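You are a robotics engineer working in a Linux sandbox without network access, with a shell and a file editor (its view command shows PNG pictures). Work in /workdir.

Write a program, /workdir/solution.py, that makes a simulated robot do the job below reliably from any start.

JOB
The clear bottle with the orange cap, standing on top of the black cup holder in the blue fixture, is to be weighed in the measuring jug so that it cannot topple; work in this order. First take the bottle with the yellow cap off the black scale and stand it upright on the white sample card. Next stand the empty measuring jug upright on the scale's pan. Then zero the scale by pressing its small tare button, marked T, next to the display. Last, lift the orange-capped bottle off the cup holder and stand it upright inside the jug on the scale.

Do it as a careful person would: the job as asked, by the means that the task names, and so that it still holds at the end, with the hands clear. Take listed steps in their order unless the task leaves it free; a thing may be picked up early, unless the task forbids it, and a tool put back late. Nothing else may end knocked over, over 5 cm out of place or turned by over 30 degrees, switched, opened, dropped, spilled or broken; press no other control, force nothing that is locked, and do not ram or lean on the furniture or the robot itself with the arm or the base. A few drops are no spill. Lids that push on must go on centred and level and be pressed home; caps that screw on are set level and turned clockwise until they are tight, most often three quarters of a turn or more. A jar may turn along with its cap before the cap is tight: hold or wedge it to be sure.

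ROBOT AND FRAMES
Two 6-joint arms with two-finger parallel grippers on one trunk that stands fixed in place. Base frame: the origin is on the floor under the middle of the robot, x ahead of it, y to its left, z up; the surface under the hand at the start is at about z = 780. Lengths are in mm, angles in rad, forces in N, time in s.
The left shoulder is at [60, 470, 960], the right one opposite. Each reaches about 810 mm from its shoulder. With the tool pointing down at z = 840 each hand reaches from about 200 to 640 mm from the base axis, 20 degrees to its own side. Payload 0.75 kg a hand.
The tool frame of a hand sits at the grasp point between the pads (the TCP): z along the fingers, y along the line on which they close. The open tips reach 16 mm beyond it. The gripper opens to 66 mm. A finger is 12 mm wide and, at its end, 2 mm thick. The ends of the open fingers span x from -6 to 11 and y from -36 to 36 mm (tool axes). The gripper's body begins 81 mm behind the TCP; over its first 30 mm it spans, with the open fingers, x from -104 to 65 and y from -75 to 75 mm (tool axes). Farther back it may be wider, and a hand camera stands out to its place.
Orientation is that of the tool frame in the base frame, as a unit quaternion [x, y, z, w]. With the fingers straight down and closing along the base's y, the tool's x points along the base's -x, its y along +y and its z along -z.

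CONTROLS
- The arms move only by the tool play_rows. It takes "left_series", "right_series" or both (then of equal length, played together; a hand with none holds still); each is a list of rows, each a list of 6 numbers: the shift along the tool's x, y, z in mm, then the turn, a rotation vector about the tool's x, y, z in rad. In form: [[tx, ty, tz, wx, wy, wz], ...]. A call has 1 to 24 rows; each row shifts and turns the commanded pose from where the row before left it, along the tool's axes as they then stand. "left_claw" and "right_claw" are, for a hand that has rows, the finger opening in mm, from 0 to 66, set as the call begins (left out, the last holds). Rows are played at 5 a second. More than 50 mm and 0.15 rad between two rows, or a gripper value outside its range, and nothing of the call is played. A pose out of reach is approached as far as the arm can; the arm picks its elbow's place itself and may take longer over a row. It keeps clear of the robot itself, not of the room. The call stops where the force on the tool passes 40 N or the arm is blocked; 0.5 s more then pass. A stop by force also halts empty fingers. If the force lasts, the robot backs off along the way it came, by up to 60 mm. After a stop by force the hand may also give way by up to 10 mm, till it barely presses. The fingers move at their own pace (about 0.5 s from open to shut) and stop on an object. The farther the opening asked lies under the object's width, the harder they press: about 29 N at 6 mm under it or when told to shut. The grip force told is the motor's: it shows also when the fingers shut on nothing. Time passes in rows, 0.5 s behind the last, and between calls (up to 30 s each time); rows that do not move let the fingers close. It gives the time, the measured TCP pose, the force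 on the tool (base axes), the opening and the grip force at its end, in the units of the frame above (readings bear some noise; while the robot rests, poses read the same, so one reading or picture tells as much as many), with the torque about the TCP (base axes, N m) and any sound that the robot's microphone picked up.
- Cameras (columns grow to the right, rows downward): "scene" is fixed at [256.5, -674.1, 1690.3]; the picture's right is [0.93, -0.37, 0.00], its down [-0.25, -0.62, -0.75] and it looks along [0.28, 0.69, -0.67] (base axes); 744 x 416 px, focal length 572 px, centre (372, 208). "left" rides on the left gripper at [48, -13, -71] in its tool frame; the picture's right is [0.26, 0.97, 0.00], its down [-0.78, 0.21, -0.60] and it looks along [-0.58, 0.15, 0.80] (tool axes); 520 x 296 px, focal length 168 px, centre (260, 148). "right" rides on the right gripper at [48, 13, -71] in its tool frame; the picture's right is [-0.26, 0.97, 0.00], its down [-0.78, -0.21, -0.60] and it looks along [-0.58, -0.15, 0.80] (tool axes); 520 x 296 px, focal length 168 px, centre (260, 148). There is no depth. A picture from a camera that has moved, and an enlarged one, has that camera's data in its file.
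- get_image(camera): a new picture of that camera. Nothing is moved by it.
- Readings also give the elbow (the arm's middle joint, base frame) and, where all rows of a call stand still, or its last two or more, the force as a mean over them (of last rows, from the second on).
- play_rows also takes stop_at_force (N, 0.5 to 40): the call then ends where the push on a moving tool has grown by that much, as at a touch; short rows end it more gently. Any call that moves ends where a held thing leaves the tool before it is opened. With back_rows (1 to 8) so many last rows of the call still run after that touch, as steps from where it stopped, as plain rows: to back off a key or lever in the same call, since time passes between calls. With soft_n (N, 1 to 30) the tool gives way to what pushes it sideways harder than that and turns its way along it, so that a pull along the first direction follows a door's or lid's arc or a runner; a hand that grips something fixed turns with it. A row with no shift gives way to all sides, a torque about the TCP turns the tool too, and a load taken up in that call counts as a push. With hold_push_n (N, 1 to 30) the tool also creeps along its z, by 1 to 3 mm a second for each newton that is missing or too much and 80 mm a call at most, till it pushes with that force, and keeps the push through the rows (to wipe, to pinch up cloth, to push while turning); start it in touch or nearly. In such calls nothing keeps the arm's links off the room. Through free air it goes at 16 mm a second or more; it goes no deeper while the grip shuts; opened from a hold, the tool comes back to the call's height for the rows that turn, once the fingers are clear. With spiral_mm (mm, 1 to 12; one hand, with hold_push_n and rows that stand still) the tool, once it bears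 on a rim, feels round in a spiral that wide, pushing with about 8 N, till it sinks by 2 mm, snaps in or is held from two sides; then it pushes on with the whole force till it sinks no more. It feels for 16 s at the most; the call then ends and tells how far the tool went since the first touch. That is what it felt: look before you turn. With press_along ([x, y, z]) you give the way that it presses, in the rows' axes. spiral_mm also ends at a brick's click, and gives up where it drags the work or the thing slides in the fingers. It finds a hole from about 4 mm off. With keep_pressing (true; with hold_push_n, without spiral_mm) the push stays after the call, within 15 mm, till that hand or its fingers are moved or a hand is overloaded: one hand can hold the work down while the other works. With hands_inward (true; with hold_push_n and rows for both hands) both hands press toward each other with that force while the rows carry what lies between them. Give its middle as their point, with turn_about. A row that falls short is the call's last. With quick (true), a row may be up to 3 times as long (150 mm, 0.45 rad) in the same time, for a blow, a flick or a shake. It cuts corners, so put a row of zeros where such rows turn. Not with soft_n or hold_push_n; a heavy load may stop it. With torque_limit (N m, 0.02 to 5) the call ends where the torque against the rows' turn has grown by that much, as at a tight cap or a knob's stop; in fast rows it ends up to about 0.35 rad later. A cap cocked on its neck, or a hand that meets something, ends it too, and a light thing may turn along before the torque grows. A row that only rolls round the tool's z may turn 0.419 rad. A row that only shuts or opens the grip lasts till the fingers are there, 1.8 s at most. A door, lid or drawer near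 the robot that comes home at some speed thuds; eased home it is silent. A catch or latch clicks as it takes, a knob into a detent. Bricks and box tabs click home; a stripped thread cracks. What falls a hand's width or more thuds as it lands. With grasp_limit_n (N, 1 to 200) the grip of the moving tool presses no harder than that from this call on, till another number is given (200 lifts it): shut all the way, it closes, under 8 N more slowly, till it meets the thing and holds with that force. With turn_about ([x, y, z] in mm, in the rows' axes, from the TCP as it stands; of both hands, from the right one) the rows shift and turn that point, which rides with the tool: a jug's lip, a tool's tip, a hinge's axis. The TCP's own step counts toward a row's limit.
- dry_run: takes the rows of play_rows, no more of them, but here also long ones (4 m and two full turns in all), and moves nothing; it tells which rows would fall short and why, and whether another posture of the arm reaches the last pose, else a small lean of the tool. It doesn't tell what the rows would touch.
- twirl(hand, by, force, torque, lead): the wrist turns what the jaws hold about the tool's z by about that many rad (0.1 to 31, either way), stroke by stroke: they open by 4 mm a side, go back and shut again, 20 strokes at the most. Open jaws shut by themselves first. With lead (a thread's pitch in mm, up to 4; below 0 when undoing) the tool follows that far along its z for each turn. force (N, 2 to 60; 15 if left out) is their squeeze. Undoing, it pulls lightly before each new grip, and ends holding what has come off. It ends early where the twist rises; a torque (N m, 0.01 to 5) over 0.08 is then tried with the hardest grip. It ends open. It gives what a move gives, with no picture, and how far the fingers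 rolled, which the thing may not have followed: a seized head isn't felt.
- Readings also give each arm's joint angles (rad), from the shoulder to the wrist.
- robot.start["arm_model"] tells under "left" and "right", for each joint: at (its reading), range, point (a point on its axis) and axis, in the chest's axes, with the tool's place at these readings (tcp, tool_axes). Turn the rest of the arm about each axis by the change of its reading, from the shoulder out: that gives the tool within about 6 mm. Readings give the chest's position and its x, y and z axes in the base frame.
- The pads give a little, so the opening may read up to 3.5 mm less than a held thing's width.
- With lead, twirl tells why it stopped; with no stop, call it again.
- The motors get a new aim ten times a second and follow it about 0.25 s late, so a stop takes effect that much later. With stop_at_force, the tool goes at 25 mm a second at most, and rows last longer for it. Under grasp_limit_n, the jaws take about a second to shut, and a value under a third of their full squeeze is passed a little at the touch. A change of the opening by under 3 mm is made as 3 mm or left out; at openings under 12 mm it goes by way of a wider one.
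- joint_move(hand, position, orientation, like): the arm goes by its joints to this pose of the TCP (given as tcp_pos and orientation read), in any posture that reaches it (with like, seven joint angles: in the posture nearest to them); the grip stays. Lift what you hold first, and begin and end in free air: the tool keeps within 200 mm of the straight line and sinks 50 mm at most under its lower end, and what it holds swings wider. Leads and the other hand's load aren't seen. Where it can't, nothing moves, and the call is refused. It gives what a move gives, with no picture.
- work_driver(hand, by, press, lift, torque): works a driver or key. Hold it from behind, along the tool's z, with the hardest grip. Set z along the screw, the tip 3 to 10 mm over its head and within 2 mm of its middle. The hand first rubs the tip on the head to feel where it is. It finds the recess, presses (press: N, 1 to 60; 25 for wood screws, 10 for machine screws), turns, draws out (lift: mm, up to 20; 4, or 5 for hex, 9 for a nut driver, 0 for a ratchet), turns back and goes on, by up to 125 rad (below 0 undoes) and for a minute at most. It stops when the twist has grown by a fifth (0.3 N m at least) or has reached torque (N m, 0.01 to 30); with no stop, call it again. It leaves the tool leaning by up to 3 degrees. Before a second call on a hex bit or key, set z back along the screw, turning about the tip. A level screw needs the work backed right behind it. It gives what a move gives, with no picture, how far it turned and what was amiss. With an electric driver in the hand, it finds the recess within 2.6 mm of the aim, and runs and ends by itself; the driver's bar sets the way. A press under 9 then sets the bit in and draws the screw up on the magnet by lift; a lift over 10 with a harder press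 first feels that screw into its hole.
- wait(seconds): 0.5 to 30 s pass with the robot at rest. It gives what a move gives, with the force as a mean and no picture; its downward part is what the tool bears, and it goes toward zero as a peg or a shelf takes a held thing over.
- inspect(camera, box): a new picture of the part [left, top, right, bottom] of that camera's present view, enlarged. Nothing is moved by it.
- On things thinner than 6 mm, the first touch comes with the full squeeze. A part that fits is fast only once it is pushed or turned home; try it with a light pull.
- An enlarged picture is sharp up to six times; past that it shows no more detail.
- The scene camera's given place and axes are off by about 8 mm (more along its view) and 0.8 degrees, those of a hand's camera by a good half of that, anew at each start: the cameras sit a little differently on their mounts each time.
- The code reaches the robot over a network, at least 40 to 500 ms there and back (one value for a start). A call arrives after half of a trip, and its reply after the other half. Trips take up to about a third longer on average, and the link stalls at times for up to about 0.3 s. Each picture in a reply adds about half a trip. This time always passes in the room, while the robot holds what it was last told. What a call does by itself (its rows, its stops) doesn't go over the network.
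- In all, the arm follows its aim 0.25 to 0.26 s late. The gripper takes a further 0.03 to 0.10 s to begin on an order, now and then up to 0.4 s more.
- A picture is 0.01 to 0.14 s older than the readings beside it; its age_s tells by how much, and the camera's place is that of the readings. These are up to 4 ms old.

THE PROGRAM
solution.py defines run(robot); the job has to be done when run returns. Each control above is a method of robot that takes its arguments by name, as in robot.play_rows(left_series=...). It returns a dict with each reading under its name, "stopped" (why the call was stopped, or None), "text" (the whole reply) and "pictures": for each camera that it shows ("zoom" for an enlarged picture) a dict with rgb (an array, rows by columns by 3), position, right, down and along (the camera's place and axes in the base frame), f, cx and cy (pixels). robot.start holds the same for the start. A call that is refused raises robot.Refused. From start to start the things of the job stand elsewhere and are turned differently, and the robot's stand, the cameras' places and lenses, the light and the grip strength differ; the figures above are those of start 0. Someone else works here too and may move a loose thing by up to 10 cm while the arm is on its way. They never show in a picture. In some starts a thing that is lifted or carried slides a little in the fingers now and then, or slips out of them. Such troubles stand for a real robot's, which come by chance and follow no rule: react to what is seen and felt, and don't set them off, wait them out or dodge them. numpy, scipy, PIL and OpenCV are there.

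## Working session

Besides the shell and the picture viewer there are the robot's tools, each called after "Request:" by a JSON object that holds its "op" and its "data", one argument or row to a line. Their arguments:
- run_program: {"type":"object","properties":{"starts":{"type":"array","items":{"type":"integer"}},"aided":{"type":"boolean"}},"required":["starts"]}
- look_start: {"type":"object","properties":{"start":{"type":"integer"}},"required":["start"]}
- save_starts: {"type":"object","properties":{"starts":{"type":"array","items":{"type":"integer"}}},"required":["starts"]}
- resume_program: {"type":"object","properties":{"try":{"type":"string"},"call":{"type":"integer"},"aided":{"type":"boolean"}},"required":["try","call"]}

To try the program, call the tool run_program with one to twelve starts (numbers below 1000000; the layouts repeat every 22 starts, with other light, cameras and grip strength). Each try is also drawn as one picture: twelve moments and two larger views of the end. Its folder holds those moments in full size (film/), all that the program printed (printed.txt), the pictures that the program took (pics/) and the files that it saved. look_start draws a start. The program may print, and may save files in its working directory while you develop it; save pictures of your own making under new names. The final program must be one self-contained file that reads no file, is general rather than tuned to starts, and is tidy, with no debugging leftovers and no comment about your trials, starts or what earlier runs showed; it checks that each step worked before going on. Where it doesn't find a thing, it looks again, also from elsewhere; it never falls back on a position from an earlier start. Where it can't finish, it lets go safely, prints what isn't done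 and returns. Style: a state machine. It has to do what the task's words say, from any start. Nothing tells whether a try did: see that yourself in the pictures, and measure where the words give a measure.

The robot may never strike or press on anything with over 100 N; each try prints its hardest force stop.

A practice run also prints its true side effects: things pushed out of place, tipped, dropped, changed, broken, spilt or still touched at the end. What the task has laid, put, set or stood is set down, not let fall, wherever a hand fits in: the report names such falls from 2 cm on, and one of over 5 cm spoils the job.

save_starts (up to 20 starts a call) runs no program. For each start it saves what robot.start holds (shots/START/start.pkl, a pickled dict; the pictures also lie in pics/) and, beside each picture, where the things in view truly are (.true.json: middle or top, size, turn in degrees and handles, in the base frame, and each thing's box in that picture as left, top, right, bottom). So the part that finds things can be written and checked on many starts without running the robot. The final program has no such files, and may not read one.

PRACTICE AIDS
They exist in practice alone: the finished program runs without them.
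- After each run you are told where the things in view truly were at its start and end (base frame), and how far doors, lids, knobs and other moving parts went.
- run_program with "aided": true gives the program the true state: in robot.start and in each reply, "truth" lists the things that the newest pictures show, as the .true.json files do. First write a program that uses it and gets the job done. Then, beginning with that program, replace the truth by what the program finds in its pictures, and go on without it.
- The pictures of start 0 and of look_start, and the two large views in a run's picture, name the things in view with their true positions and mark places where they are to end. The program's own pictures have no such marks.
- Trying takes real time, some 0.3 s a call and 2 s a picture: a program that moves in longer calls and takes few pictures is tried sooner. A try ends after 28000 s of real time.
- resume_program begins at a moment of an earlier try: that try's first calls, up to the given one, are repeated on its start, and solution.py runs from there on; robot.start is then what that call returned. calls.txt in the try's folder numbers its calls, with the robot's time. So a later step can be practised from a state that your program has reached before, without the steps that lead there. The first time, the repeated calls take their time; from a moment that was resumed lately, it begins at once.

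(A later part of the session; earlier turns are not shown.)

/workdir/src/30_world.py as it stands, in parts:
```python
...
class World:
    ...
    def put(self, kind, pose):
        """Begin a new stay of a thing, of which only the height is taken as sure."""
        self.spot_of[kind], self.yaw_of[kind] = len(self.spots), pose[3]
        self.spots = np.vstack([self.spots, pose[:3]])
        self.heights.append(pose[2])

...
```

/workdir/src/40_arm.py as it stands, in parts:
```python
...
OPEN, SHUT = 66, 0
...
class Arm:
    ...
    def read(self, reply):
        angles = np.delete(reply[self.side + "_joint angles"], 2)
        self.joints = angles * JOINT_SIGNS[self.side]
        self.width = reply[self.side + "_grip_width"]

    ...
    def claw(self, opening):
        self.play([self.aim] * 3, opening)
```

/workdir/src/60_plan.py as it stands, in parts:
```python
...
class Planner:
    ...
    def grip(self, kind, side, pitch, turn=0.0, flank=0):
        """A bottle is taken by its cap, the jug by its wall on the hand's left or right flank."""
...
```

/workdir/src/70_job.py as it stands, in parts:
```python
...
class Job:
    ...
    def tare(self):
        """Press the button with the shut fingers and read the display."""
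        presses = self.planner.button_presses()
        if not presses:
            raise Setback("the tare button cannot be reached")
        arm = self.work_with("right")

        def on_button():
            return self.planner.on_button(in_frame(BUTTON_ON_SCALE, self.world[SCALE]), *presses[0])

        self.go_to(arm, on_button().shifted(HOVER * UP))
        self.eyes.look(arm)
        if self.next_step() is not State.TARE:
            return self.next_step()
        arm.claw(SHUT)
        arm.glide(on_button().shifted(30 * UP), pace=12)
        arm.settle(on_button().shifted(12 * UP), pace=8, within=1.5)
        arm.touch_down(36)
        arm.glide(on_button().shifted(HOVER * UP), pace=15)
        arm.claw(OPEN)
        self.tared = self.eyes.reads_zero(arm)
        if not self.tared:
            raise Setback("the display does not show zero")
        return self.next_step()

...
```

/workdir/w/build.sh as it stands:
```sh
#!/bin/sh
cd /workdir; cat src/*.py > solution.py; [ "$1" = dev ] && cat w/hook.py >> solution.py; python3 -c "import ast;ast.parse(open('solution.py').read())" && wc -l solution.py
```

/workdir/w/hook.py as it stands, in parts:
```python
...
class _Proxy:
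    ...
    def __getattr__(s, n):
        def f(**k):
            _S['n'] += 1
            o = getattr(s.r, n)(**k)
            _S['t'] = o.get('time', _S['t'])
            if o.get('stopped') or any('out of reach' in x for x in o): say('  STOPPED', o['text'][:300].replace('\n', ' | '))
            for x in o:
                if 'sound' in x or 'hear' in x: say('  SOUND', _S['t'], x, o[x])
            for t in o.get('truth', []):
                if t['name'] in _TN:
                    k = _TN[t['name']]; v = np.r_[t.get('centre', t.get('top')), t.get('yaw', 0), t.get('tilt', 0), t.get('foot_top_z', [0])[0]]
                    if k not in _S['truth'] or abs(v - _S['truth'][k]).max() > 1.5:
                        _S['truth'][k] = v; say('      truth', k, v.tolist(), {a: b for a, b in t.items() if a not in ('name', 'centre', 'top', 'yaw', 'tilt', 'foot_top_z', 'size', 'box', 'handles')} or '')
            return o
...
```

```bash
cd /workdir && cat w/dev.py; cat w/t5.py; cat w/mont.py; ls runs/010_start0 runs/010_start0/film; grep -v 'truth C' runs/010_start0/log.txt | head -c 1500; cat shots/0/pics/*scene*.true.json | head -c 5000
```

```text
import glob,pickle,json,sys,time
for f in sorted(glob.glob('/workdir/src/*.py')): exec(compile(open(f).read(),f,'exec'))
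from PIL import Image
np.set_printoptions(precision=1,suppress=True,linewidth=200)
def raw(p): return View(p,np.array(p['position']),np.c_[p['right'],p['down'],p['along']])
def shot(i):
    s=pickle.load(open(f'/workdir/shots/{i}/start.pkl','rb'))
    T={}
    for c in ('left','right','scene'):
        for t in json.load(open(f'/workdir/shots/{i}/pics/000_{c}.true.json'))['things']: T[t['name']]=t
    return s,poses(T)
def poses(T):
    J=T['measuring jug'];a=deg(J['yaw']);P=T['bench scale pan'];b=deg(P['yaw']+90);C=T['test card']
    return dict(jug=np.r_[(np.array(J['centre'])-14.5*level(a))[:2],J['foot_top_z'][0]+JUG_HEIGHT,a],scale=np.r_[np.array(P['top'])-104*level(b),b],card=np.r_[C['top'],deg(C['yaw'])],
      yellow=np.r_[T['spare bottle with the yellow cap']['centre'][:2],T['spare bottle with the yellow cap']['foot_top_z'][0]+CAP_ABOVE_FOOT,0],orange=np.r_[T['plastic bottle']['centre'][:2],T['plastic bottle']['foot_top_z'][0]+CAP_ABOVE_FOOT,0])
def draw(v,o,pose,im=None,col=(255,0,0),k=1):
    im=cv2.resize(v.rgb,None,fx=k,fy=k,interpolation=cv2.INTER_CUBIC) if im is None else im
    for e in v.project(o.placed([pose],v.place))[0]:
        m=(e.mean(0)+.5)*k-.5
        if abs(m).max()<1e4: cv2.circle(im,tuple(int(round(x)) for x in m),0 if k==1 else 1,col,-1)
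    return im
def sheet(ims,n,f='/workdir/w/a.png'):
    h=max(i.shape[0] for i in ims);w=max(i.shape[1] for i in ims)
    M=np.zeros((h*((len(ims)+n-1)//n),w*n,3),'u1')
    for k,i in enumerate(ims): M[k//n*h:k//n*h+i.shape[0],k%n*w:k%n*w+i.shape[1]]=i
    Image.fromarray(M).save(f)
exec(open('/workdir/w/dev.py').read())
for i in range(22):
    s,T=shot(i);W=World();P=Planner(W);t=time.time()
    for n,k in dict(yellow=YELLOW,orange=ORANGE,card=CARD,jug=JUG,scale=SCALE).items(): W.put(k,T[n])
    P.fixture=T['orange'];out=[]
    for k,pt in ((YELLOW,np.r_[T['card'][:2],CARD_Z+YELLOW.height]),(JUG,np.r_[W.pan()[:2],PAN_Z+JUG.height]),(ORANGE,np.r_[W.pan()[:2],802+ORANGE.height])):
        if k is ORANGE:
            b=P.button_presses();st=b and P.on_button(in_frame(BUTTON_ON_SCALE,W[SCALE]),*b[0])
            out.append('btn '+(f'{np.degrees(b[0]).round()} room{P.room("right",st,P.obstacles(),opening=0):.0f} way{P.room_along("right",[P.gate("right",st),st.shifted(70*UP)],P.obstacles()):.0f}' if b else 'NONE'))
        g=P.transfer(k,pt)
        if g is None: out.append('NONE');W.put(k,np.r_[pt,0]);continue
        c,e=P.set_downs(g,pt)[0];r=P.route(g,g.stance,e) if k is not ORANGE else None
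        out.append(f'{g.side[0]} p{np.degrees(g.stance.pitch):.0f}'+(f' t{np.degrees(g.stance.turn):.0f}>{np.degrees(e.turn):.0f}' if k is JUG else '')+f' c{c:.0f}'+(f' n{len(r)} z{P.carried(g,r[0])[2]-k.height:.0f} rm{P.room_along(g.side,r,P.obstacles(k),g):.0f}' if r else ''))
        W.put(k,P.carried(g,e))
    print(i,' | '.join(out),round(time.time()-t,1))
import sys
from PIL import Image, ImageDraw
out=sys.argv[1]; n=int(sys.argv[2]); fs=sys.argv[3:]
ims=[Image.open(f).convert('RGB') for f in fs]
w=max(i.width for i in ims); h=max(i.height for i in ims)
M=Image.new('RGB',(w*n,h*((len(ims)+n-1)//n)))
for k,i in enumerate(ims):
    ImageDraw.Draw(i).text((3,3),fs[k].split('/')[-1],fill=(255,0,255))
    M.paste(i,((k%n)*w,(k//n)*h))
M.save(out)
runs/010_start0:
calls.txt
film
film.png
ink115.png
log.txt
pics
printed.txt
solution.py
v003_scene.pkl
v004_scene_z.pkl
v005_scene_z.pkl
v006_scene_z.pkl
v007_scene_z.pkl
v008_scene_z.pkl
v009_left.pkl
v012_scene.pkl
v013_left.pkl
v016_scene.pkl
v017_left.pkl
v020_scene.pkl
v021_left.pkl
v023_right.pkl
v026_scene.pkl
v027_right.pkl
v030_scene.pkl
v031_scene_z.pkl
v032_right.pkl
v036_scene.pkl
v037_scene_z.pkl
v038_right.pkl
v042_scene.pkl
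v043_left.pkl
v051_scene.pkl
v063_scene.pkl
v064_scene_z.pkl
v065_left.pkl
v069_scene.pkl
v070_left.pkl
v079_scene.pkl
v092_scene.pkl
v093_scene_z.pkl
v094_left.pkl
v100_scene.pkl
v101_right.pkl
v114_right.pkl
v115_right_z.pkl
v121_scene.pkl
v122_right.pkl
v134_scene.pkl
v148_scene.pkl
v149_scene_z.pkl
v150_scene_z.pkl
v151_right.pkl
v155_scene.pkl
world.pkl

runs/010_start0/film:
00_0s.png
01_20s.png
02_38s.png
03_50s.png
04_65s.png
05_88s.png
06_111s.png
07_141s.png
08_166s.png
09_198s.png
10_228s.png
11_261s.png
== survey t=0 call=0 cpu=1
      truth Y [398.0, 43.0, 893.0, -90.0, 0.0, 798.0] 
      truth J [388.0, 384.0, 852.0, 108.0, 0.0, 780.0] 
      truth S [398.0, 43.0, 798.0, -90.0, 0.0, 0.0] 
      truth O [740.0, -281.0, 1111.0, 44.0, 0.0, 1016.0] 
   jump l [278.0, 571.0, 1120.0] p0 t0 miss [0.4 0.5 1. ]
   jump r [142.0, -696.0, 1120.0] p0 t0 miss [-0.2  0.4  1.8]
    put S [311.   39.1 798.4  -0.6]
    put C [653.7 189.7 782.  223.8]
    put J [415.3 372.1 925.2 106.7]
    put Y [415.8  40.6 981.5   0. ]
    put O [ 764.9 -289.  1199.5    0. ]
  look None c 8 seen SCJYO Ss+2.47/1.0 Sz+1.88/1.0 Cs+2.82/1.0 Cz+2.18/1.0 Js+1.52/1.0 Jz+1.36/1.0 Ys+2.10/1.0 Yz+1.41/1.0 Os+2.20/1.0 Oz+1.21/1.0
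    new sS[0.0, 0.0, -0.1] sC[0.0, -0.0, 0.2] sJ[0.0, 0.0, -0.3] sY[-0.0, -0.0, 0.4] sO[0.0, -0.1, 1.0] rms [0.01, 0.02, 0.44]
    at S[308, 32, 798, -1] C[647, 180, 782, 224] J[411, 359, 925, 107] Y[412, 32, 982, 0] O[754, -295, 1200, 0]
== calibrate t=5 call=8 cpu=11
   jump l [286.0, 79.0, 1180.0] p15 t0 miss [-0.3 -0.5  0.3]
   claw 66 66.0 miss [ 0.  -1.1  0.7]
  look left c 13 seen SCJYO Sh+1.38/0.8 Ch+2.10/1.0 Jh-0.21/0.5 Yh+1.57/1.0 Oh+1.24/1.0
    new lS[0.2, -0.1, -0.1] lC[-0.1, -0.2, 0.2] lY[-0.1, -0.1, -0.5] lO[-0.1, 0.3, -0.1] rms [0.08, 0.14, 0.35]
    at S[299, 41, 798, -1] C[637, 189, 782, 224] J[402, 369, 925, 107] Y[404, 40, 981, 0] O[746, -290, 1200, 0]
    err [ 1.7 -1.5  0.4] [ 0.1  0.1 -0.   0.2 -1.1 -0.5  0.   0.  -0. ] mount [-1.8  1.8  5.5] 2.12
   jump l [360.0, 2{"time_s": 0.0, "things": [{"name": "spare bottle with the yellow cap", "centre": [398.0, 43.0, 893.0], "size": [73.0, 73.0, 191.0], "yaw": -90.0, "tilt": 0, "foot_top_z": [798.0, 989.0], "box": [288, 237, 333, 315]}, {"name": "test card", "top": [629.0, 194.0, 782.0], "size": [120.0, 70.0], "yaw": -140.0}, {"name": "measuring jug", "centre": [388.0, 384.0, 852.0], "size": [173.0, 120.0, 145.0], "yaw": 108.0, "tilt": 0, "foot_top_z": [780.0, 925.0], "handles": [[363.0, 460.0, 860.0]], "box": [237, 141, 294, 220]}, {"name": "bench scale pan", "top": [398.0, 43.0, 798.0], "size": [146.0, 140.0], "yaw": -90.0}, {"name": "bench scale tare button", "centre": [294.0, -12.0, 799.0], "handles": [[294.0, -12.0, 801.0]], "moves": "slides", "axis": [0.0, 0.0, -1.0], "now": -0.0, "shut_open": [0.0, 2.0], "box": [263, 335, 273, 344]}, {"name": "plastic bottle", "centre": [740.0, -281.0, 1111.0], "size": [73.0, 73.0, 191.0], "yaw": 44.0, "tilt": 0, "foot_top_z": [1016.0, 1207.0], "box": [568, 212, 649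, 321]}, {"name": "bottle cap", "centre": [398.0, 43.0, 983.0], "size": [42.0, 42.0, 18.0], "yaw": -90.0, "tilt": 0, "foot_top_z": [974.0, 992.0], "box": [294, 222, 319, 246]}, {"name": "clamp lever", "centre": [624.0, -295.0, 954.0], "handles": [[623.0, -284.0, 934.0]], "moves": "turns", "axis": [-0.97, 0.26, 0.0], "pivot": [638.0, -310.0, 973.0], "now": 0.0, "shut_open": [0.0, 75.0], "box": [506, 351, 538, 366]}, {"name": "hex key", "centre": [520.0, -510.0, 782.0], "size": [95.0, 36.0, 5.0], "yaw": -70.0, "tilt": 0, "foot_top_z": [780.0, 785.0], "handles": [[503.0, -506.0, 782.0]]}, {"name": "brass thumb screw", "centre": [636.0, -302.0, 921.0], "handles": [[635.0, -302.0, 921.0]], "moves": "turns", "axis": [-0.97, 0.26, 0.0], "pivot": [643.0, -304.0, 921.0], "now": 0.0, "shut_open": [0.0, 360.0], "box": [523, 368, 532, 379]}, {"name": "front hold-down finger", "centre": [696.0, -320.0, 1019.0], "handles": [[714.0, -328.0, 1027.0]], "moves": "turns", "axis": [0.0, 0.0, -1.0], "pivot": [665.0, -307.0, 981.0], "now": 0.0, "shut_open": [0.0, 80.0], "box": [553, 325, 603, 346]}]}
```

```bash
cd /workdir && python3 - <<'E'
s=open('w/hook.py').read()
s=s.replace("""                if t['name'] in _TN:
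""","""                if t['name'] in _TN and (t['name'] != 'test card' or 'top' in t):
""")
open('w/hook.py','w').write(s)
E
grep 'truth C' runs/010_start0/log.txt | head -4; grep -v 'truth C' runs/010_start0/log.txt | sed -n '/place_bottle/,$p' | cut -c1-200
```

```text
      truth C [629.0, 194.0, 782.0, -140.0, 0.0, 0.0] 
      truth C [629.0, 194.0, 781.0, -136.0, 0.0, 780.0] 
      truth C [629.0, 194.0, 782.0, -140.0, 0.0, 0.0] 
      truth C [629.0, 194.0, 781.0, -136.0, 0.0, 780.0] 
== place_bottle t=185 call=115 cpu=37
   glide r [259.0, -89.0, 1120.0] p36 t0 miss [ 1.1 -1.7  1. ] w 66.0 c 116
   jump r [475.0, -358.0, 1202.0] p90 t0 miss [-2.   1.1  0.4]
   glide r [677.0, -304.0, 1202.0] p90 t0 miss [-2.  -1.3  4.3] w 66.0 c 119
   glide r [677.0, -304.0, 1202.0] p90 t0 miss [ 0.5 -0.8  1.7] w 66.0 c 120
  look right c 122 seen SCJYO Oh-0.72/1.0
    new  rms [0.16, 0.21, 0.35]
    at S[299, 41, 798, 359] C[636, 192, 782, 224] J[399, 38, 943, 110] Y[634, 194, 966, 0] O[747, -284, 1200, 0]
    err [-1.8 -1.8 -0.3] [-0.1 -0.2 -0.1 -0.7 -1.3  3.8 -0.  -0.   0.1] mount [ 7.9 -0.1 -6.1] 1.88
 - pick_up t=201 call=122
   glide r [704.0, -296.0, 1202.0] p90 t0 miss [ 0.4 -0.  -0.7] w 66.0 c 123
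   glide r [731.0, -289.0, 1202.0] p90 t0 miss [-0.9 -0.7 -0.7] w 66.0 c 124
   glide r [744.0, -285.0, 1202.0] p90 t0 miss [ 1.3 -0.5 -2.7] w 66.0 c 125
   glide r [744.0, -285.0, 1202.0] p90 t0 miss [ 1.4 -1.  -3.1] w 66.0 c 126
   glide r [744.0, -285.0, 1202.0] p90 t0 miss [ 0.9  0.3 -0.7] w 66.0 c 127
      truth O [740.0, -280.0, 1113.0, 44.0, 1.0, 1017.0] 
   claw 0 37.6 miss [0.4 0.2 1.8]
 - carry t=211 call=128
      truth O [741.0, -280.0, 1124.0, 44.0, 1.0, 1028.0] 
   glide r [744.0, -285.0, 1220.0] p90 t0 miss [ 2.2 -0.  -3.9] w 37.6 c 129
      truth O [697.0, -291.0, 1139.0, 44.0, 1.0, 1043.0] 
   glide r [701.0, -297.0, 1238.0] p90 t0 miss [ 1.9  1.7 -7.5] w 37.6 c 130
      truth O [560.0, -148.0, 1155.0, 61.0, 1.0, 1059.0] 
      truth O [395.0, 34.0, 1149.0, 85.0, 0.0, 1053.0] 
   glide r [397.0, 36.0, 1238.0] p90 t0 miss [-0.2 -2.  -0.4] w 37.6 c 132
      truth O [390.0, 39.0, 1066.0, 85.0, 1.0, 970.0] 
   glide r [397.0, 36.0, 1155.0] p90 t0 miss [-1.7 -0.4  0.8] w 37.6 c 133
  look None c 134 seen SCJY 
    new  rms [0.16, 0.21, 0.35]
    at S[299, 41, 798, 359] C[636, 192, 782, 224] J[399, 38, 943, 110] Y[634, 194, 966, 0]
 - put_down t=228 call=134
      truth O [391.0, 40.0, 1055.0, 85.0, 0.0, 959.0] 
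   glide r [397.0, 36.0, 1145.0] p90 t0 miss [-1.2  1.9 -1.4] w 37.6 c 135
      truth O [389.0, 38.0, 1020.0, 84.0, 2.0, 923.0] 
   glide r [397.0, 36.0, 1108.0] p90 t0 miss [ 0.8 -1.7  0.8] w 37.6 c 136
      truth O [392.0, 40.0, 963.0, 85.0, 1.0, 866.0] 
   glide r [397.0, 36.0, 1053.0] p90 t0 miss [ 0.5  1.5 -1.2] w 37.6 c 137
      truth O [391.0, 38.0, 916.0, 85.0, 0.0, 820.0] 
   glide r [397.0, 36.0, 1004.0] p90 t0 miss [-0.8 -0.9  1.3] w 37.6 c 138
      truth O [391.0, 38.0, 910.0, 85.0, 0.0, 815.0] 
   glide r [397.0, 36.0, 1000.0] p90 t0 miss [-0.3 -0.1  0.2] w 37.6 c 139
      truth O [391.0, 39.0, 906.0, 85.0, 0.0, 811.0] 
   glide r [397.0, 36.0, 996.0] p90 t0 miss [0.7 0.2 0.8] w 37.6 c 140
      truth O [393.0, 38.0, 903.0, 84.0, 0.0, 807.0] 
   glide r [397.0, 36.0, 992.0] p90 t0 miss [ 1.8 -1.1  0.6] w 37.6 c 141
      truth O [392.0, 38.0, 899.0, 84.0, 0.0, 803.0] 
   glide r [397.0, 36.0, 988.0] p90 t0 miss [ 1.6 -1.2  0.1] w 37.6 c 142
   glide r [397.0, 36.0, 984.0] p90 t0 miss [ 1.8 -1.1  3.4] w 37.6 c 143
      truth O [392.0, 38.0, 897.0, 85.0, 0.0, 802.0] 
   glide r [397.0, 36.0, 980.0] p90 t0 miss [ 1.3 -0.7  7.9] w 37.6 c 144
 - release t=242 call=144
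   relax [398.0, 35.0, 988.0] p90 t0 miss [ 0.4 -0.2 -1. ]
      truth O [381.0, 46.0, 898.0, 84.0, 1.0, 802.0] 
   claw 66 65.6 miss [-0.2  0.1  0.2]
    put O [399.8  37.7 985.5  40.9]
   glide r [359.0, -23.0, 991.0] p90 t0 miss [1.  0.9 7.1] w 65.6 c 147
    put O [386.7  43.4 985.5   0. ]
  look right c 151 seen CJYO Ss-0.81/1.0 Js+1.01/1.0 Jz+0.92/1.0 Os+2.17/1.0 Oz+1.46/1.0 Jh-0.52/0.0 Yh+0.99/1.0 Oh+0.88/1.0
    new sO[-0.1, 0.0, 0.3] rY[0.5, 0.1, 0.4] rO[0.1, 0.7, -1.4] rms [0.21, 0.24, 0.41]
    at S[299, 40, 798, 359] C[636, 191, 782, 224] J[398, 38, 943, 108] Y[634, 194, 966, 0] O[387, 43, 986, 0]
    err [-1.6 -1.3 -1.8] [-0.2 -0.  -0.3 -0.6 -1.2  3.8  0.1 -0.1  0.1] mount [ 7.9 -0.1 -6.1] 1.88
== review t=248 call=151 cpu=41
   jump l [278.0, 571.0, 1120.0] p0 t0 miss [-1.3 -2.1  2.6]
   glide r [299.0, -113.0, 1120.0] p90 t0 miss [-1.6 -2.6  3.9] w 65.6 c 153
   jump r [142.0, -696.0, 1120.0] p0 t0 miss [-0.4  5.2  8.1]
  look None c 155 seen SCJYO 
    new  rms [0.21, 0.24, 0.41]
    at S[299, 40, 798, 359] C[636, 191, 782, 224] J[398, 38, 943, 108] Y[634, 194, 966, 0] O[387, 43, 986, 0]
PRINT The job is done.
end t 260.8 calls 155 cpu 41.417026311
```

View /workdir/runs/010_start0/film.png

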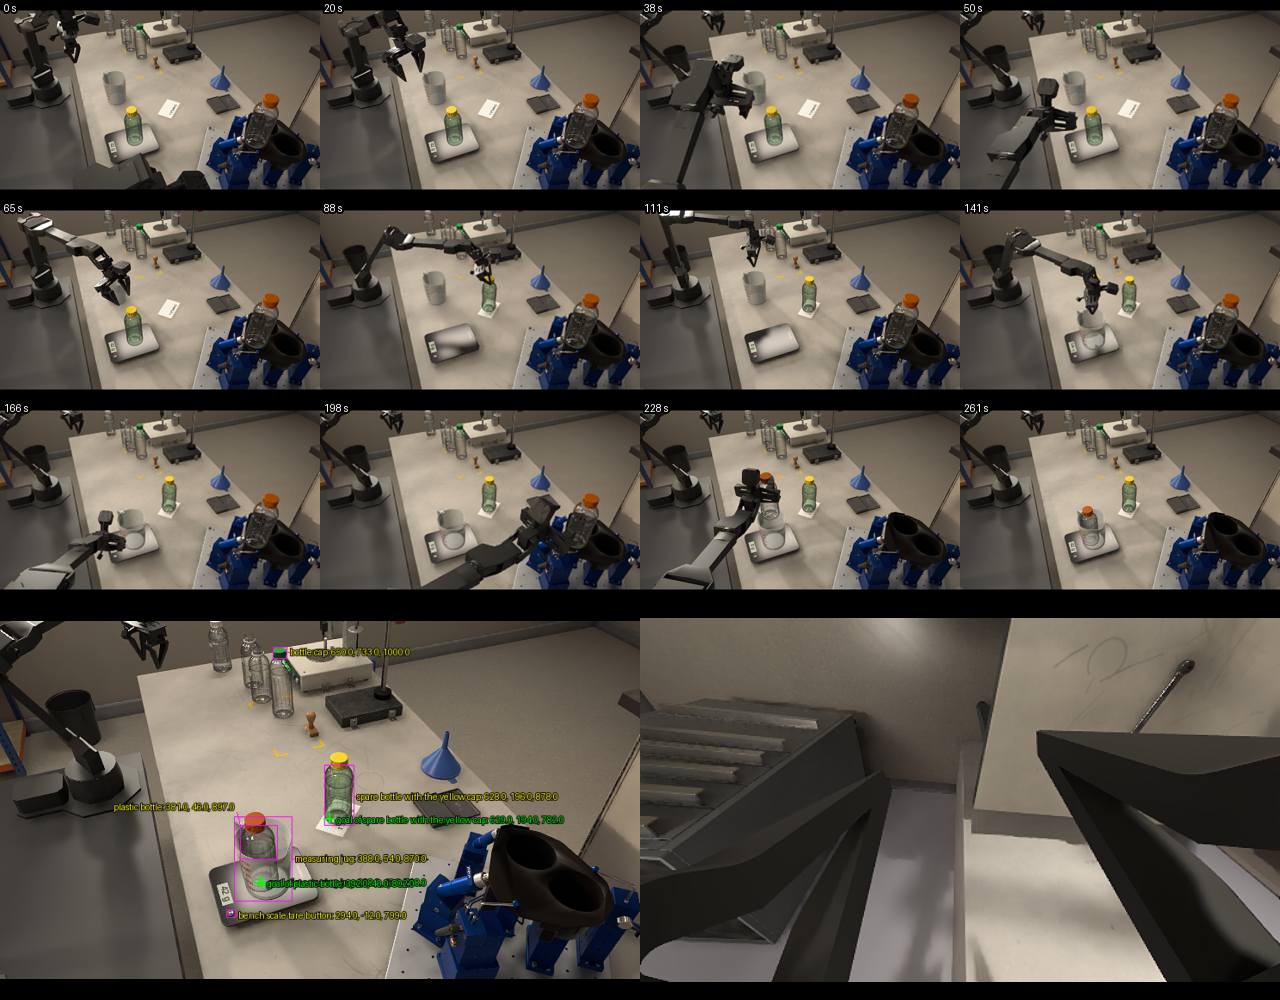

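```bash
cd /workdir && python3 - <<'E'
s=open('src/70_job.py').read()
s=s.replace("""        arm.claw(OPEN)
        self.grip = None
        self.world.put(grip.kind, pose)
""","""        for opening in (arm.width + 1, arm.width + 5, arm.width + 10, OPEN):
            arm.claw(float(min(opening, OPEN)))
        self.grip = None
        self.world.put(grip.kind, pose)
""")
open('src/70_job.py','w').write(s)
E
w/build.sh dev
```

```text
1500 solution.py
```

Request:
{"op": "run_program", "data": {
  "starts": [1,2,4,5,10,11],
  "aided": true
}}

```text
start 1: the program ran to its end; ended at 327 s after 165 calls; force stops 0; side effects: none; picture: runs/011_start1/film.png
truly, at the start (base frame, mm): spare bottle with the yellow cap middle [398.0, -79.0, 893.0], turned -90.0 degrees; test card top [702.0, 154.0, 782.0], turned 50.0 degrees; measuring jug middle [404.0, 172.0, 852.0], turned -23.0 degrees; bench scale pan top [398.0, -79.0, 798.0], turned -90.0 degrees; bench scale tare button middle [294.0, -134.0, 799.0], slid to -0.0 (shut 0.0, open 2.0); plastic bottle middle [749.0, -339.0, 1111.0], turned -122.0 degrees; clamp lever middle [624.0, -345.0, 954.0], turned to 0.0 degrees (shut 0.0, open 75.0); bottle cap middle [650.0, 611.0, 1000.0], turned -60.0 degrees; front hold-down finger middle [696.0, -370.0, 1019.0], turned to 0.0 degrees (shut 0.0, open 80.0); bottle cap middle [398.0, -79.0, 983.0], turned -90.0 degrees; hex key middle [520.0, -560.0, 782.0], turned -70.0 degrees
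truly, at the end (base frame, mm): spare bottle with the yellow cap middle [701.0, 152.0, 878.0], turned -58.0 degrees; test card top [702.0, 154.0, 782.0], turned 50.0 degrees; measuring jug middle [408.0, -90.0, 870.0], turned -41.0 degrees; bench scale tare button middle [294.0, -134.0, 799.0], slid to -0.0 (shut 0.0, open 2.0); plastic bottle middle [398.0, -80.0, 897.0], turned -84.0 degrees; bottle cap middle [650.0, 611.0, 1000.0], turned -60.0 degrees; hex key middle [520.0, -560.0, 782.0], turned -70.0 degrees; tall bottle middle [650.0, 611.0, 893.0], turned -60.0 degrees; clamp lever middle [624.0, -345.0, 954.0], turned to 0.0 degrees (shut 0.0, open 75.0)
truly, parts that move: bench scale tare button slides from 0 (shut) to 2 (open) mm: -0 at the start, -0 to 2 on the way, -0 at the end; clamp lever turns from 0 (shut) to 75 (open) degrees: 0 at the start, 0 to 0 on the way, 0 at the end; front hold-down finger turns from 0 (shut) to 80 (open) degrees: 0 at the start, 0 to 0 on the way, 0 at the end; black star knob turns from 0 (shut) to 270 (open) degrees: 0 at the start, 0 to 0 on the way, 0 at the end; brass thumb screw turns from 0 (shut) to 360 (open) degrees: 0 at the start, 0 to 0 on the way, 0 at the end; front probe tip slides from 0 (shut) to 4 (open) mm: 3.2 at the start, 3.2 to 3.4 on the way, 3.4 at the end; left probe tip slides from 0 (shut) to 4 (open) mm: 3 at the start, 3 to 3 on the way, 3 at the end; rear hold-down finger turns from 0 (shut) to 80 (open) degrees: -0 at the start, -0 to -0 on the way, -0 at the end
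The job is done.

start 2: the program ran to its end; ended at 501 s after 279 calls; force stops 0; side effects: jug tipped; scale was pushed out of place; picture: runs/011_start2/film.png
truly, at the start (base frame, mm): spare bottle with the yellow cap middle [398.0, -193.0, 893.0], turned -90.0 degrees; test card top [586.0, 161.0, 782.0], turned -14.0 degrees; measuring jug middle [367.0, 94.0, 852.0], turned -162.0 degrees; bench scale pan top [398.0, -193.0, 798.0], turned -90.0 degrees; bench scale tare button middle [294.0, -248.0, 799.0], slid to -0.0 (shut 0.0, open 2.0); plastic bottle middle [772.0, -377.0, 1111.0], turned 142.0 degrees; bottle cap middle [398.0, -193.0, 983.0], turned -90.0 degrees; bottle cap middle [650.0, 497.0, 1000.0], turned -60.0 degrees; clamp lever middle [624.0, -395.0, 954.0], turned to 0.0 degrees (shut 0.0, open 75.0); front hold-down finger middle [696.0, -420.0, 1019.0], turned to 0.0 degrees (shut 0.0, open 80.0); black star knob middle [669.0, -376.0, 960.0], turned to 0.0 degrees (shut 0.0, open 270.0); tall bottle middle [650.0, 497.0, 893.0], turned -60.0 degrees
truly, at the end (base frame, mm): spare bottle with the yellow cap middle [590.0, 160.0, 878.0], turned -58.0 degrees; test card top [586.0, 161.0, 782.0], turned -14.0 degrees; measuring jug middle [418.0, -355.0, 831.0], turned -160.0 degrees; bench scale pan top [343.0, -153.0, 798.0], turned -55.0 degrees; bench scale tare button middle [290.0, -258.0, 799.0], slid to -0.0 (shut 0.0, open 2.0); plastic bottle middle [772.0, -377.0, 1111.0], turned 142.0 degrees; jug top [409.0, -285.0, 830.0], turned -160.0 degrees; hex key middle [520.0, -610.0, 782.0], turned -70.0 degrees; clamp lever middle [624.0, -395.0, 954.0], turned to 0.0 degrees (shut 0.0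, open 75.0)
truly, parts that move: bench scale tare button slides from 0 (shut) to 2 (open) mm: -0 at the start, -0 to 0.5 on the way, -0 at the end; clamp lever turns from 0 (shut) to 75 (open) degrees: 0 at the start, 0 to 0 on the way, 0 at the end; front hold-down finger turns from 0 (shut) to 80 (open) degrees: 0 at the start, 0 to 0 on the way, 0 at the end; black star knob turns from 0 (shut) to 270 (open) degrees: 0 at the start, 0 to 0 on the way, 0 at the end; front probe tip slides from 0 (shut) to 4 (open) mm: 3.2 at the start, 3.2 to 3.2 on the way, 3.2 at the end; brass thumb screw turns from 0 (shut) to 360 (open) degrees: 0 at the start, 0 to 0 on the way, 0 at the end
TARE: the display does not show zero
PLACE_JUG: the jug is not where it was
PLACE_JUG: the jug is not where it was
PLACE_JUG: the jug is not where it was
PLACE_JUG: no hand can bring the jug to its place
PLACE_JUG: no hand can bring the jug to its place
Not done: stand the jug on the scale
Not done: zero the scale
Not done: stand the orange-capped bottle in the jug

start 4: the program ran to its end; ended at 329 s after 172 calls; force stops 0; side effects: none; picture: runs/011_start4/film.png
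truly, at the start (base frame, mm): spare bottle with the yellow cap middle [398.0, -74.0, 893.0], turned -90.0 degrees; test card top [719.0, 295.0, 782.0], turned 163.0 degrees; measuring jug middle [452.0, 290.0, 852.0], turned 80.0 degrees; bench scale pan top [398.0, -74.0, 798.0], turned -90.0 degrees; bench scale tare button middle [294.0, -129.0, 799.0], slid to -0.0 (shut 0.0, open 2.0); plastic bottle middle [759.0, -265.0, 1111.0], turned -2.0 degrees; bottle cap middle [650.0, 616.0, 1000.0], turned -60.0 degrees; clamp lever middle [624.0, -295.0, 954.0], turned to 0.0 degrees (shut 0.0, open 75.0); hex key middle [520.0, -510.0, 782.0], turned -70.0 degrees; bottle cap middle [398.0, -74.0, 983.0], turned -90.0 degrees; brass thumb screw middle [636.0, -302.0, 921.0], turned to 0.0 degrees (shut 0.0, open 360.0); front hold-down finger middle [696.0, -320.0, 1019.0], turned to 0.0 degrees (shut 0.0, open 80.0)
truly, at the end (base frame, mm): spare bottle with the yellow cap middle [721.0, 292.0, 878.0], turned -47.0 degrees; test card top [719.0, 295.0, 782.0], turned 163.0 degrees; measuring jug middle [393.0, -67.0, 870.0], turned 106.0 degrees; bench scale tare button middle [294.0, -129.0, 799.0], slid to -0.0 (shut 0.0, open 2.0); plastic bottle middle [400.0, -80.0, 897.0], turned 30.0 degrees; bottle cap middle [650.0, 616.0, 1000.0], turned -60.0 degrees
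truly, parts that move: bench scale tare button slides from 0 (shut) to 2 (open) mm: -0 at the start, -0 to 2 on the way, -0 at the end; clamp lever turns from 0 (shut) to 75 (open) degrees: 0 at the start, 0 to 0 on the way, 0 at the end; brass thumb screw turns from 0 (shut) to 360 (open) degrees: 0 at the start, 0 to 0 on the way, 0 at the end; front hold-down finger turns from 0 (shut) to 80 (open) degrees: 0 at the start, 0 to 0 on the way, 0 at the end; black star knob turns from 0 (shut) to 270 (open) degrees: 0 at the start, 0 to 0 on the way, 0 at the end; front probe tip slides from 0 (shut) to 4 (open) mm: 3.2 at the start, 3.2 to 3.4 on the way, 3.4 at the end; rear hold-down finger turns from 0 (shut) to 80 (open) degrees: -0 at the start, -0 to -0 on the way, -0 at the end; rear steel lock screw turns from 0 (shut) to 180 (open) degrees: 0 at the start, 0 to 0 on the way, 0 at the end
The job is done.

start 5: the program ran to its end; ended at 886 s after 348 calls; force stops 0; side effects: jug tipped; scale was pushed out of place; picture: runs/011_start5/film.png
truly, at the start (base frame, mm): spare bottle with the yellow cap middle [398.0, -185.0, 893.0], turned -90.0 degrees; test card top [702.0, 168.0, 782.0], turned -136.0 degrees; measuring jug middle [443.0, 29.0, 852.0], turned -56.0 degrees; bench scale pan top [398.0, -185.0, 798.0], turned -90.0 degrees; bench scale tare button middle [294.0, -240.0, 799.0], slid to -0.0 (shut 0.0, open 2.0); plastic bottle middle [739.0, -288.0, 1111.0], turned 38.0 degrees; bottle cap middle [398.0, -185.0, 983.0], turned -90.0 degrees; bottle cap middle [650.0, 505.0, 1000.0], turned -60.0 degrees; clamp lever middle [624.0, -295.0, 954.0], turned to 0.0 degrees (shut 0.0, open 75.0); bench scale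 middle [380.0, -185.0, 789.0], turned -90.0 degrees; tall bottle middle [650.0, 505.0, 893.0], turned -60.0 degrees
truly, at the end (base frame, mm): spare bottle with the yellow cap middle [699.0, 167.0, 878.0], turned -52.0 degrees; test card top [702.0, 167.0, 782.0], turned -136.0 degrees; measuring jug middle [445.0, -286.0, 831.0], turned 18.0 degrees; bench scale pan top [333.0, -142.0, 798.0], turned -49.0 degrees; bench scale tare button middle [290.0, -252.0, 799.0], slid to -0.0 (shut 0.0, open 2.0); plastic bottle middle [739.0, -288.0, 1111.0], turned 38.0 degrees; jug top [409.0, -225.0, 830.0], turned 18.0 degrees; bottle cap middle [650.0, 505.0, 1000.0], turned -60.0 degrees; hex key middle [520.0, -510.0, 782.0], turned -70.0 degrees; sample bottle two middle [610.0, 625.0, 875.0], turned -98.0 degrees; spanner middle [505.0, -720.0, 784.0], turned -96.0 degrees; tall bottle middle [650.0, 505.0, 893.0], turned -60.0 degrees
truly, parts that move: bench scale tare button slides from 0 (shut) to 2 (open) mm: -0 at the start, -0 to -0 on the way, -0 at the end; clamp lever turns from 0 (shut) to 75 (open) degrees: 0 at the start, 0 to 0 on the way, 0 at the end; brass thumb screw turns from 0 (shut) to 360 (open) degrees: 0 at the start, 0 to 0 on the way, 0 at the end; black star knob turns from 0 (shut) to 270 (open) degrees: 0 at the start, 0 to 0 on the way, 0 at the end; front probe tip slides from 0 (shut) to 4 (open) mm: 3.2 at the start, 3.2 to 3.2 on the way, 3.2 at the end; front hold-down finger turns from 0 (shut) to 80 (open) degrees: 0 at the start, 0 to 0 on the way, 0 at the end
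TARE: the display does not show zero
PLACE_JUG: the jug is not where it was
Not done: stand the jug on the scale
Not done: zero the scale
Not done: stand the orange-capped bottle in the jug

start 10: the program ran to its end; ended at 653 s after 319 calls; force stops 7, the hardest at 49 N; side effects: scale was pushed out of place; picture: runs/011_start10/film.png
truly, at the start (base frame, mm): spare bottle with the yellow cap middle [398.0, -271.0, 893.0], turned -90.0 degrees; test card top [608.0, 44.0, 782.0], turned 77.0 degrees; measuring jug middle [405.0, -64.0, 852.0], turned 24.0 degrees; bench scale pan top [398.0, -271.0, 798.0], turned -90.0 degrees; bench scale tare button middle [294.0, -326.0, 799.0], slid to -0.0 (shut 0.0, open 2.0); plastic bottle middle [737.0, -285.0, 1111.0], turned 69.0 degrees; bottle cap middle [398.0, -271.0, 983.0], turned -90.0 degrees; bottle cap middle [650.0, 419.0, 1000.0], turned -60.0 degrees; clamp lever middle [624.0, -295.0, 954.0], turned to 0.0 degrees (shut 0.0, open 75.0); sample bottle two middle [610.0, 539.0, 875.0], turned -98.0 degrees; bottle cap middle [737.0, -285.0, 1201.0], turned 69.0 degrees; bench scale middle [380.0, -271.0, 789.0], turned -90.0 degrees; front hold-down finger middle [696.0, -320.0, 1019.0], turned to 0.0 degrees (shut 0.0, open 80.0); tall bottle middle [650.0, 419.0, 893.0], turned -60.0 degrees
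truly, at the end (base frame, mm): spare bottle with the yellow cap middle [603.0, 44.0, 878.0], turned -77.0 degrees; test card top [608.0, 44.0, 782.0], turned 77.0 degrees; measuring jug middle [333.0, -235.0, 870.0], turned -14.0 degrees; bench scale pan top [322.0, -222.0, 798.0], turned -45.0 degrees; plastic bottle middle [737.0, -285.0, 1111.0], turned 69.0 degrees; jug top [319.0, -231.0, 802.0], turned -14.0 degrees; hex key middle [520.0, -510.0, 782.0], turned -70.0 degrees; sample bottle two middle [610.0, 539.0, 875.0], turned -98.0 degrees; spanner middle [505.0, -720.0, 784.0], turned -96.0 degrees
truly, parts that move: bench scale tare button slides from 0 (shut) to 2 (open) mm: -0 at the start, -0 to 2 on the way, -0 at the end; clamp lever turns from 0 (shut) to 75 (open) degrees: 0 at the start, 0 to 0 on the way, 0 at the end; front hold-down finger turns from 0 (shut) to 80 (open) degrees: 0 at the start, 0 to 0 on the way, 0 at the end; black star knob turns from 0 (shut) to 270 (open) degrees: 0 at the start, 0 to 0 on the way, 0 at the end; brass thumb screw turns from 0 (shut) to 360 (open) degrees: 0 at the start, 0 to 0 on the way, 0 at the end; front probe tip slides from 0 (shut) to 4 (open) mm: 3.2 at the start, 3.2 to 3.2 on the way, 3.2 at the end; left probe tip slides from 0 (shut) to 4 (open) mm: 3 at the start, 3 to 3 on the way, 3 at the end
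TARE: the right arm was stopped: stopped in row 2 (right hand): the force on the tool passed its limit at 40 N (the readings are from after the stop); the commanded pose is now the measured one
TARE: the display does not show zero
TARE: the right arm was stopped: stopped in row 2 (right hand): the force on the tool passed its limit at 40 N (the readings are from after the stop); the commanded pose is now the measured one
TARE: the right arm was stopped: stopped in row 2 (right hand): the force on the tool passed its limit at 47 N (the readings are from after the stop); the commanded pose is now the measured one
TARE: the right arm was stopped: stopped in row 2 (right hand): the force on the tool passed its limit at 40 N (the readings are from after the stop); the commanded pose is now the measured one
PLACE_JUG: the right arm was stopped: stopped in row 2 (right hand): the force on the tool passed its limit at 44 N (the readings are from after the stop); the commanded pose is now the measured one
PLACE_JUG: the right arm was stopped: stopped in row 2 (right hand): the force on the tool passed its limit at 47 N (the readings are from after the stop); the commanded pose is now the measured one
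PLACE_JUG: the right arm was stopped: stopped in row 2 (right hand): the force on the tool passed its limit at 49 N (the readings are from after the stop); the commanded pose is now the measured one
Not done: stand the jug on the scale
Not done: zero the scale
Not done: stand the orange-capped bottle in the jug

start 11: the program ran to its end; ended at 289 s after 163 calls; force stops 0; side effects: none; picture: runs/011_start11/film.png
truly, at the start (base frame, mm): spare bottle with the yellow cap middle [398.0, -74.0, 893.0], turned -90.0 degrees; test card top [652.0, 302.0, 782.0], turned -58.0 degrees; measuring jug middle [297.0, 166.0, 852.0], turned 180.0 degrees; bench scale pan top [398.0, -74.0, 798.0], turned -90.0 degrees; bench scale tare button middle [294.0, -129.0, 799.0], slid to -0.0 (shut 0.0, open 2.0); plastic bottle middle [748.0, -284.0, 1111.0], turned 47.0 degrees; bottle cap middle [650.0, 616.0, 1000.0], turned -60.0 degrees; clamp lever middle [624.0, -295.0, 954.0], turned to 0.0 degrees (shut 0.0, open 75.0); hex key middle [520.0, -510.0, 782.0], turned -70.0 degrees; bottle cap middle [398.0, -74.0, 983.0], turned -90.0 degrees; brass thumb screw middle [636.0, -302.0, 921.0], turned to 0.0 degrees (shut 0.0, open 360.0); front hold-down finger middle [696.0, -320.0, 1019.0], turned to 0.0 degrees (shut 0.0, open 80.0)
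truly, at the end (base frame, mm): spare bottle with the yellow cap middle [653.0, 309.0, 878.0], turned -46.0 degrees; test card top [652.0, 302.0, 782.0], turned -58.0 degrees; measuring jug middle [392.0, -66.0, 870.0], turned 113.0 degrees; bench scale tare button middle [294.0, -129.0, 799.0], slid to -0.0 (shut 0.0, open 2.0); plastic bottle middle [405.0, -74.0, 897.0], turned 80.0 degrees; bottle cap middle [650.0, 616.0, 1000.0], turned -60.0 degrees; tall bottle middle [650.0, 616.0, 893.0], turned -60.0 degrees
truly, parts that move: bench scale tare button slides from 0 (shut) to 2 (open) mm: -0 at the start, -0 to 2 on the way, -0 at the end; clamp lever turns from 0 (shut) to 75 (open) degrees: 0 at the start, 0 to 0 on the way, 0 at the end; brass thumb screw turns from 0 (shut) to 360 (open) degrees: 0 at the start, 0 to 0 on the way, 0 at the end; front hold-down finger turns from 0 (shut) to 80 (open) degrees: 0 at the start, 0 to 0 on the way, 0 at the end; front probe tip slides from 0 (shut) to 4 (open) mm: 3.2 at the start, 3.2 to 3.4 on the way, 3.4 at the end; black star knob turns from 0 (shut) to 270 (open) degrees: 0 at the start, 0 to 0 on the way, 0 at the end; rear hold-down finger turns from 0 (shut) to 80 (open) degrees: -0 at the start, -0 to -0 on the way, -0 at the end; rear steel lock screw turns from 0 (shut) to 180 (open) degrees: 0 at the start, 0 to 0 on the way, 0 at the end
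The job is done.
```

```bash
cd /workdir; for s in 2 5 10; do echo "#### $s"; awk '/== tare/{f=1} f{print; n++} n>32{exit}' runs/011_start$s/log.txt | cut -c1-190; done
```

```text
#### 2
== tare t=161 call=99 cpu=26
   glide r [336.0, -217.0, 1120.0] p30 t-75 miss [-1.2  1.1 -1. ] w 66.1 c 100
   jump r [297.0, -245.0, 1120.0] p36 t30 miss [-1.4 -1.7  2. ]
   glide r [292.0, -250.0, 888.0] p36 t30 miss [ 1.6 -0.5  1.3] w 66.1 c 103
  look right c 105 seen SCJYO Sh+1.34/0.9 Ch-0.60/0.0 Jh-0.59/0.0 Yh-0.00/1.0
    new rS[-0.2, 0.1, -0.2] rms [0.25, 0.21, 0.67]
    at S[294, -192, 798, 0] C[587, 162, 782, 169] J[401, -188, 943, 116] Y[590, 163, 966, 0] O[772, -375, 1200, 0]
    err [-2.4 -1.8  1.5] [-0.3  0.   0.1  1.2 -1.   0.3  0.1 -0.   0. ] mount [ 3.4 -2.3  2.5] 2.25
   claw 0 0.0 miss [ 0.6 -1.3  0.2]
   glide r [293.0, -250.0, 848.0] p36 t30 miss [-0.3  0.4  0.7] w 0.0 c 107
   glide r [293.0, -250.0, 830.0] p36 t30 miss [-0.4 -0.6 -0.6] w 0.0 c 108
   glide r [293.0, -250.0, 826.0] p36 t30 miss [-0.5 -0.5 -0.2] w 0.0 c 109
  SOUND 192.7 heard click
      truth J [394.0, -357.0, 828.0, -156.0, 86.0, 731.0] 
      truth S [343.0, -153.0, 798.0, -55.0, 0.0, 0.0] 
      truth J [415.0, -352.0, 831.0, -160.0, 86.0, 751.0] 
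   glide r [293.0, -250.0, 822.0] p36 t30 miss [ 0.1 -2.7 -2.1] w 0.0 c 112
   glide r [293.0, -250.0, 818.0] p36 t30 miss [ 0.9 -1.9 -0.6] w 0.0 c 113
   glide r [293.0, -250.0, 814.0] p36 t30 miss [ 2.  -0.4  3.3] w 0.0 c 114
   glide r [293.0, -250.0, 810.0] p36 t30 miss [2.9 0.2 7.5] w 0.0 c 115
      truth J [418.0, -355.0, 831.0, -160.0, 86.0, 751.0] 
   glide r [293.0, -250.0, 888.0] p36 t30 miss [-0.5 -2.2  1.5] w 0.0 c 119
   claw 66 66.1 miss [ 0.3 -2.   2.3]
  zero? False
  zero? False
PRINT TARE: the display does not show zero
== recover t=224 call=124 cpu=28
   jump l [214.0, 654.0, 1120.0] p0 t0 miss [ 2.7 -3.5  3. ]
   glide r [297.0, -246.0, 1120.0] p36 t30 miss [-0.8  0.5  0.1] w 66.1 c 127
   jump r [278.0, -571.0, 1120.0] p0 t0 miss [ 1.5  0.1 -0.2]
    put S [ 258.5 -212.1  798.4   35.2]
  look None c 130 seen SCYO Ss+2.61/1.0 Sz+2.18/1.0 Js-0.53/1.0
    new sS[-0.0, 0.0, -0.1] rms [0.24, 0.21, 0.67]
#### 5
== tare t=206 call=108 cpu=32
   glide r [329.0, -205.0, 1120.0] p30 t30 miss [ 0.3 -0.4 -0.7] w 65.6 c 109
   jump r [294.0, -242.0, 1120.0] p36 t30 miss [-0.9  0.1  2.1]
   glide r [290.0, -246.0, 888.0] p36 t30 miss [-0.5 -0.2  1.1] w 65.6 c 112
  look right c 114 seen SJYO Cs-2.14/1.0 Sh+1.56/0.9 Ch-0.78/0.0 Jh-0.47/0.0 Yh-0.00/1.0
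    new rS[0.6, -0.2, -0.3] rms [0.55, 0.32, 0.95]
    at S[289, -187, 798, -1] C[701, 166, 782, 48] J[395, -184, 943, 300] Y[695, 166, 966, 0] O[733, -292, 1200, 0]
    err [ 0.4 -5.  -2.4] [-0.3 -0.  -0.   0.4  1.5 -1.8  0.1  0.1 -0. ] mount [-6.8  3.7  5.6] 2.04
   claw 0 0.0 miss [-0.4 -0.  -0.7]
   glide r [287.0, -245.0, 848.0] p36 t30 miss [1.2 0.4 1.1] w 0.0 c 116
   glide r [287.0, -245.0, 830.0] p36 t30 miss [-1.3  1.6  0.1] w 0.0 c 117
   glide r [287.0, -245.0, 830.0] p36 t30 miss [-0.1 -0.4  1.9] w 0.0 c 118
   glide r [287.0, -245.0, 830.0] p36 t30 miss [ 0.3 -1.  -1.2] w 0.0 c 119
   glide r [287.0, -245.0, 830.0] p36 t30 miss [-0.5 -1.6 -1.8] w 0.0 c 120
   glide r [287.0, -245.0, 826.0] p36 t30 miss [ 0.6  0.3 -0.4] w 0.0 c 121
   glide r [287.0, -245.0, 822.0] p36 t30 miss [0.8 1.4 1.5] w 0.0 c 122
  SOUND 248.0 heard click
      truth J [445.0, -286.0, 831.0, 18.0, 86.0, 751.0] 
      truth S [333.0, -142.0, 798.0, -49.0, 0.0, 0.0] 
   glide r [287.0, -245.0, 818.0] p36 t30 miss [ 2.8 -0.1  0.7] w 0.0 c 125
   glide r [287.0, -245.0, 814.0] p36 t30 miss [ 2.1 -0.3  0.1] w 0.0 c 126
   glide r [287.0, -245.0, 810.0] p36 t30 miss [3.6 1.3 4.8] w 0.0 c 127
   glide r [287.0, -245.0, 806.0] p36 t30 miss [4.3 2.4 8.3] w 0.0 c 128
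   glide r [287.0, -245.0, 888.0] p36 t30 miss [0.6 1.4 1.3] w 0.0 c 132
   claw 66 65.6 miss [0.7 1.9 2.4]
  zero? False
  zero? False
PRINT TARE: the display does not show zero
== recover t=281 call=137 cpu=35
   jump l [278.0, 571.0, 1120.0] p0 t0 miss [-0.4 -0.3  4.9]
   glide r [292.0, -241.0, 1120.0] p36 t30 miss [-1.6  0.  -0.9] w 65.6 c 140
   jump r [278.0, -571.0, 1120.0] p0 t0 miss [ 1.9  1.  -0.3]
    put S [ 249.5 -212.8  798.4   40.4]
#### 10
== tare t=158 call=96 cpu=31
   glide r [378.0, -326.0, 1120.0] p0 t-45 miss [ 0.4 -0.7  0.1] w 65.9 c 97
   jump r [337.0, -298.0, 1120.0] p36 t30 miss [-2.   0.3  1.9]
   glide r [289.0, -327.0, 888.0] p36 t30 miss [-0.9  0.7 -0.5] w 65.9 c 100
  look right c 102 seen SCJYO Sh+1.53/0.9 Ch-0.44/0.0 Jh-0.79/0.0 Yh-0.02/1.0
    new rS[0.1, 0.2, -0.0] rms [0.33, 0.31, 0.32]
    at S[291, -269, 799, 0] C[603, 47, 782, 82] J[394, -266, 943, 323] Y[599, 47, 965, 0] O[736, -279, 1200, 0]
    err [ 2.9 -0.2 -0.5] [ 0.1 -0.1  0.   0.2  1.6 -3.5  0.  -0.  -0.1] mount [ 5.2 -2.1 -6.3] 1.9
   claw 0 0.0 miss [-1.7 -0.9 -2.4]
   glide r [289.0, -327.0, 848.0] p36 t30 miss [1.7 0.  1. ] w 0.0 c 104
   glide r [289.0, -327.0, 830.0] p36 t30 miss [-0.9 -0.2 -0.8] w 0.0 c 105
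      truth J [369.0, -240.0, 870.0, -2.0, 0.0, 798.0] 
      truth S [353.0, -234.0, 798.0, -61.0, 0.0, 0.0] 
   glide r [289.0, -327.0, 826.0] p36 t30 miss [-1.7  0.5 -1.1] w 0.0 c 108
   glide r [289.0, -327.0, 822.0] p36 t30 miss [4.8 1.8 1.8] w 0.0 c 109
   glide r [289.0, -327.0, 818.0] p36 t30 miss [0.7 0.8 0.4] w 0.0 c 110
  SOUND 201.3 heard click
   glide r [289.0, -327.0, 814.0] p36 t30 miss [1.4 1.7 2.2] w 0.0 c 111
   glide r [289.0, -327.0, 810.0] p36 t30 miss [1.8 2.1 6. ] w 0.0 c 112
  STOPPED time: 203.3 | left_tcp_pos: [281.0, 561.3, 1127.8] | left_orientation: [-0.224, 0.974, -0.027, 0.026] | left_force: [0.3, 0.0, -0.2] | left_torque: [0.02, 0.02, -0.02] | left_grip_
PRINT TARE: the right arm was stopped: stopped in row 2 (right hand): the force on the tool passed its limit at 40 N (the readings are from after the stop); the commanded pose is now the mea
== recover t=203 call=113 cpu=33
   jump l [278.0, 571.0, 1120.0] p0 t0 miss [ 0.2 -0.3 -2.2]
   glide r [336.0, -296.0, 1120.0] p36 t30 miss [-1.4 -1.3  3.7] w 0.0 c 119
   jump r [278.0, -571.0, 1120.0] p0 t0 miss [ 2.4  2.6 -2.1]
    put S [ 258.3 -281.5  798.4   29.1]
    put J [ 351.5 -238.8  943.2   -3. ]
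  look None c 123 seen SCJYO Ss+1.36/1.0 Sz+1.25/1.0 Js+2.00/1.0 Jz+1.48/1.0
    new sS[0.0, -0.0, 0.7] sJ[0.0, -0.0, 0.0] rms [0.33, 0.31, 0.33]
    at S[258, -281, 798, 29] C[603, 46, 782, 82] J[352, -239, 943, -3] Y[599, 47, 965, 0] O[736, -279, 1200, 0]
== tare t=231 call=123 cpu=35
   jump r [338.0, -299.0, 1120.0] p36 t30 miss [-1.8 -1.2  1. ]
   glide r [283.0, -332.0, 888.0] p36 t30 miss [-2.4  1.5 -2.4] w 0.0 c 126
```

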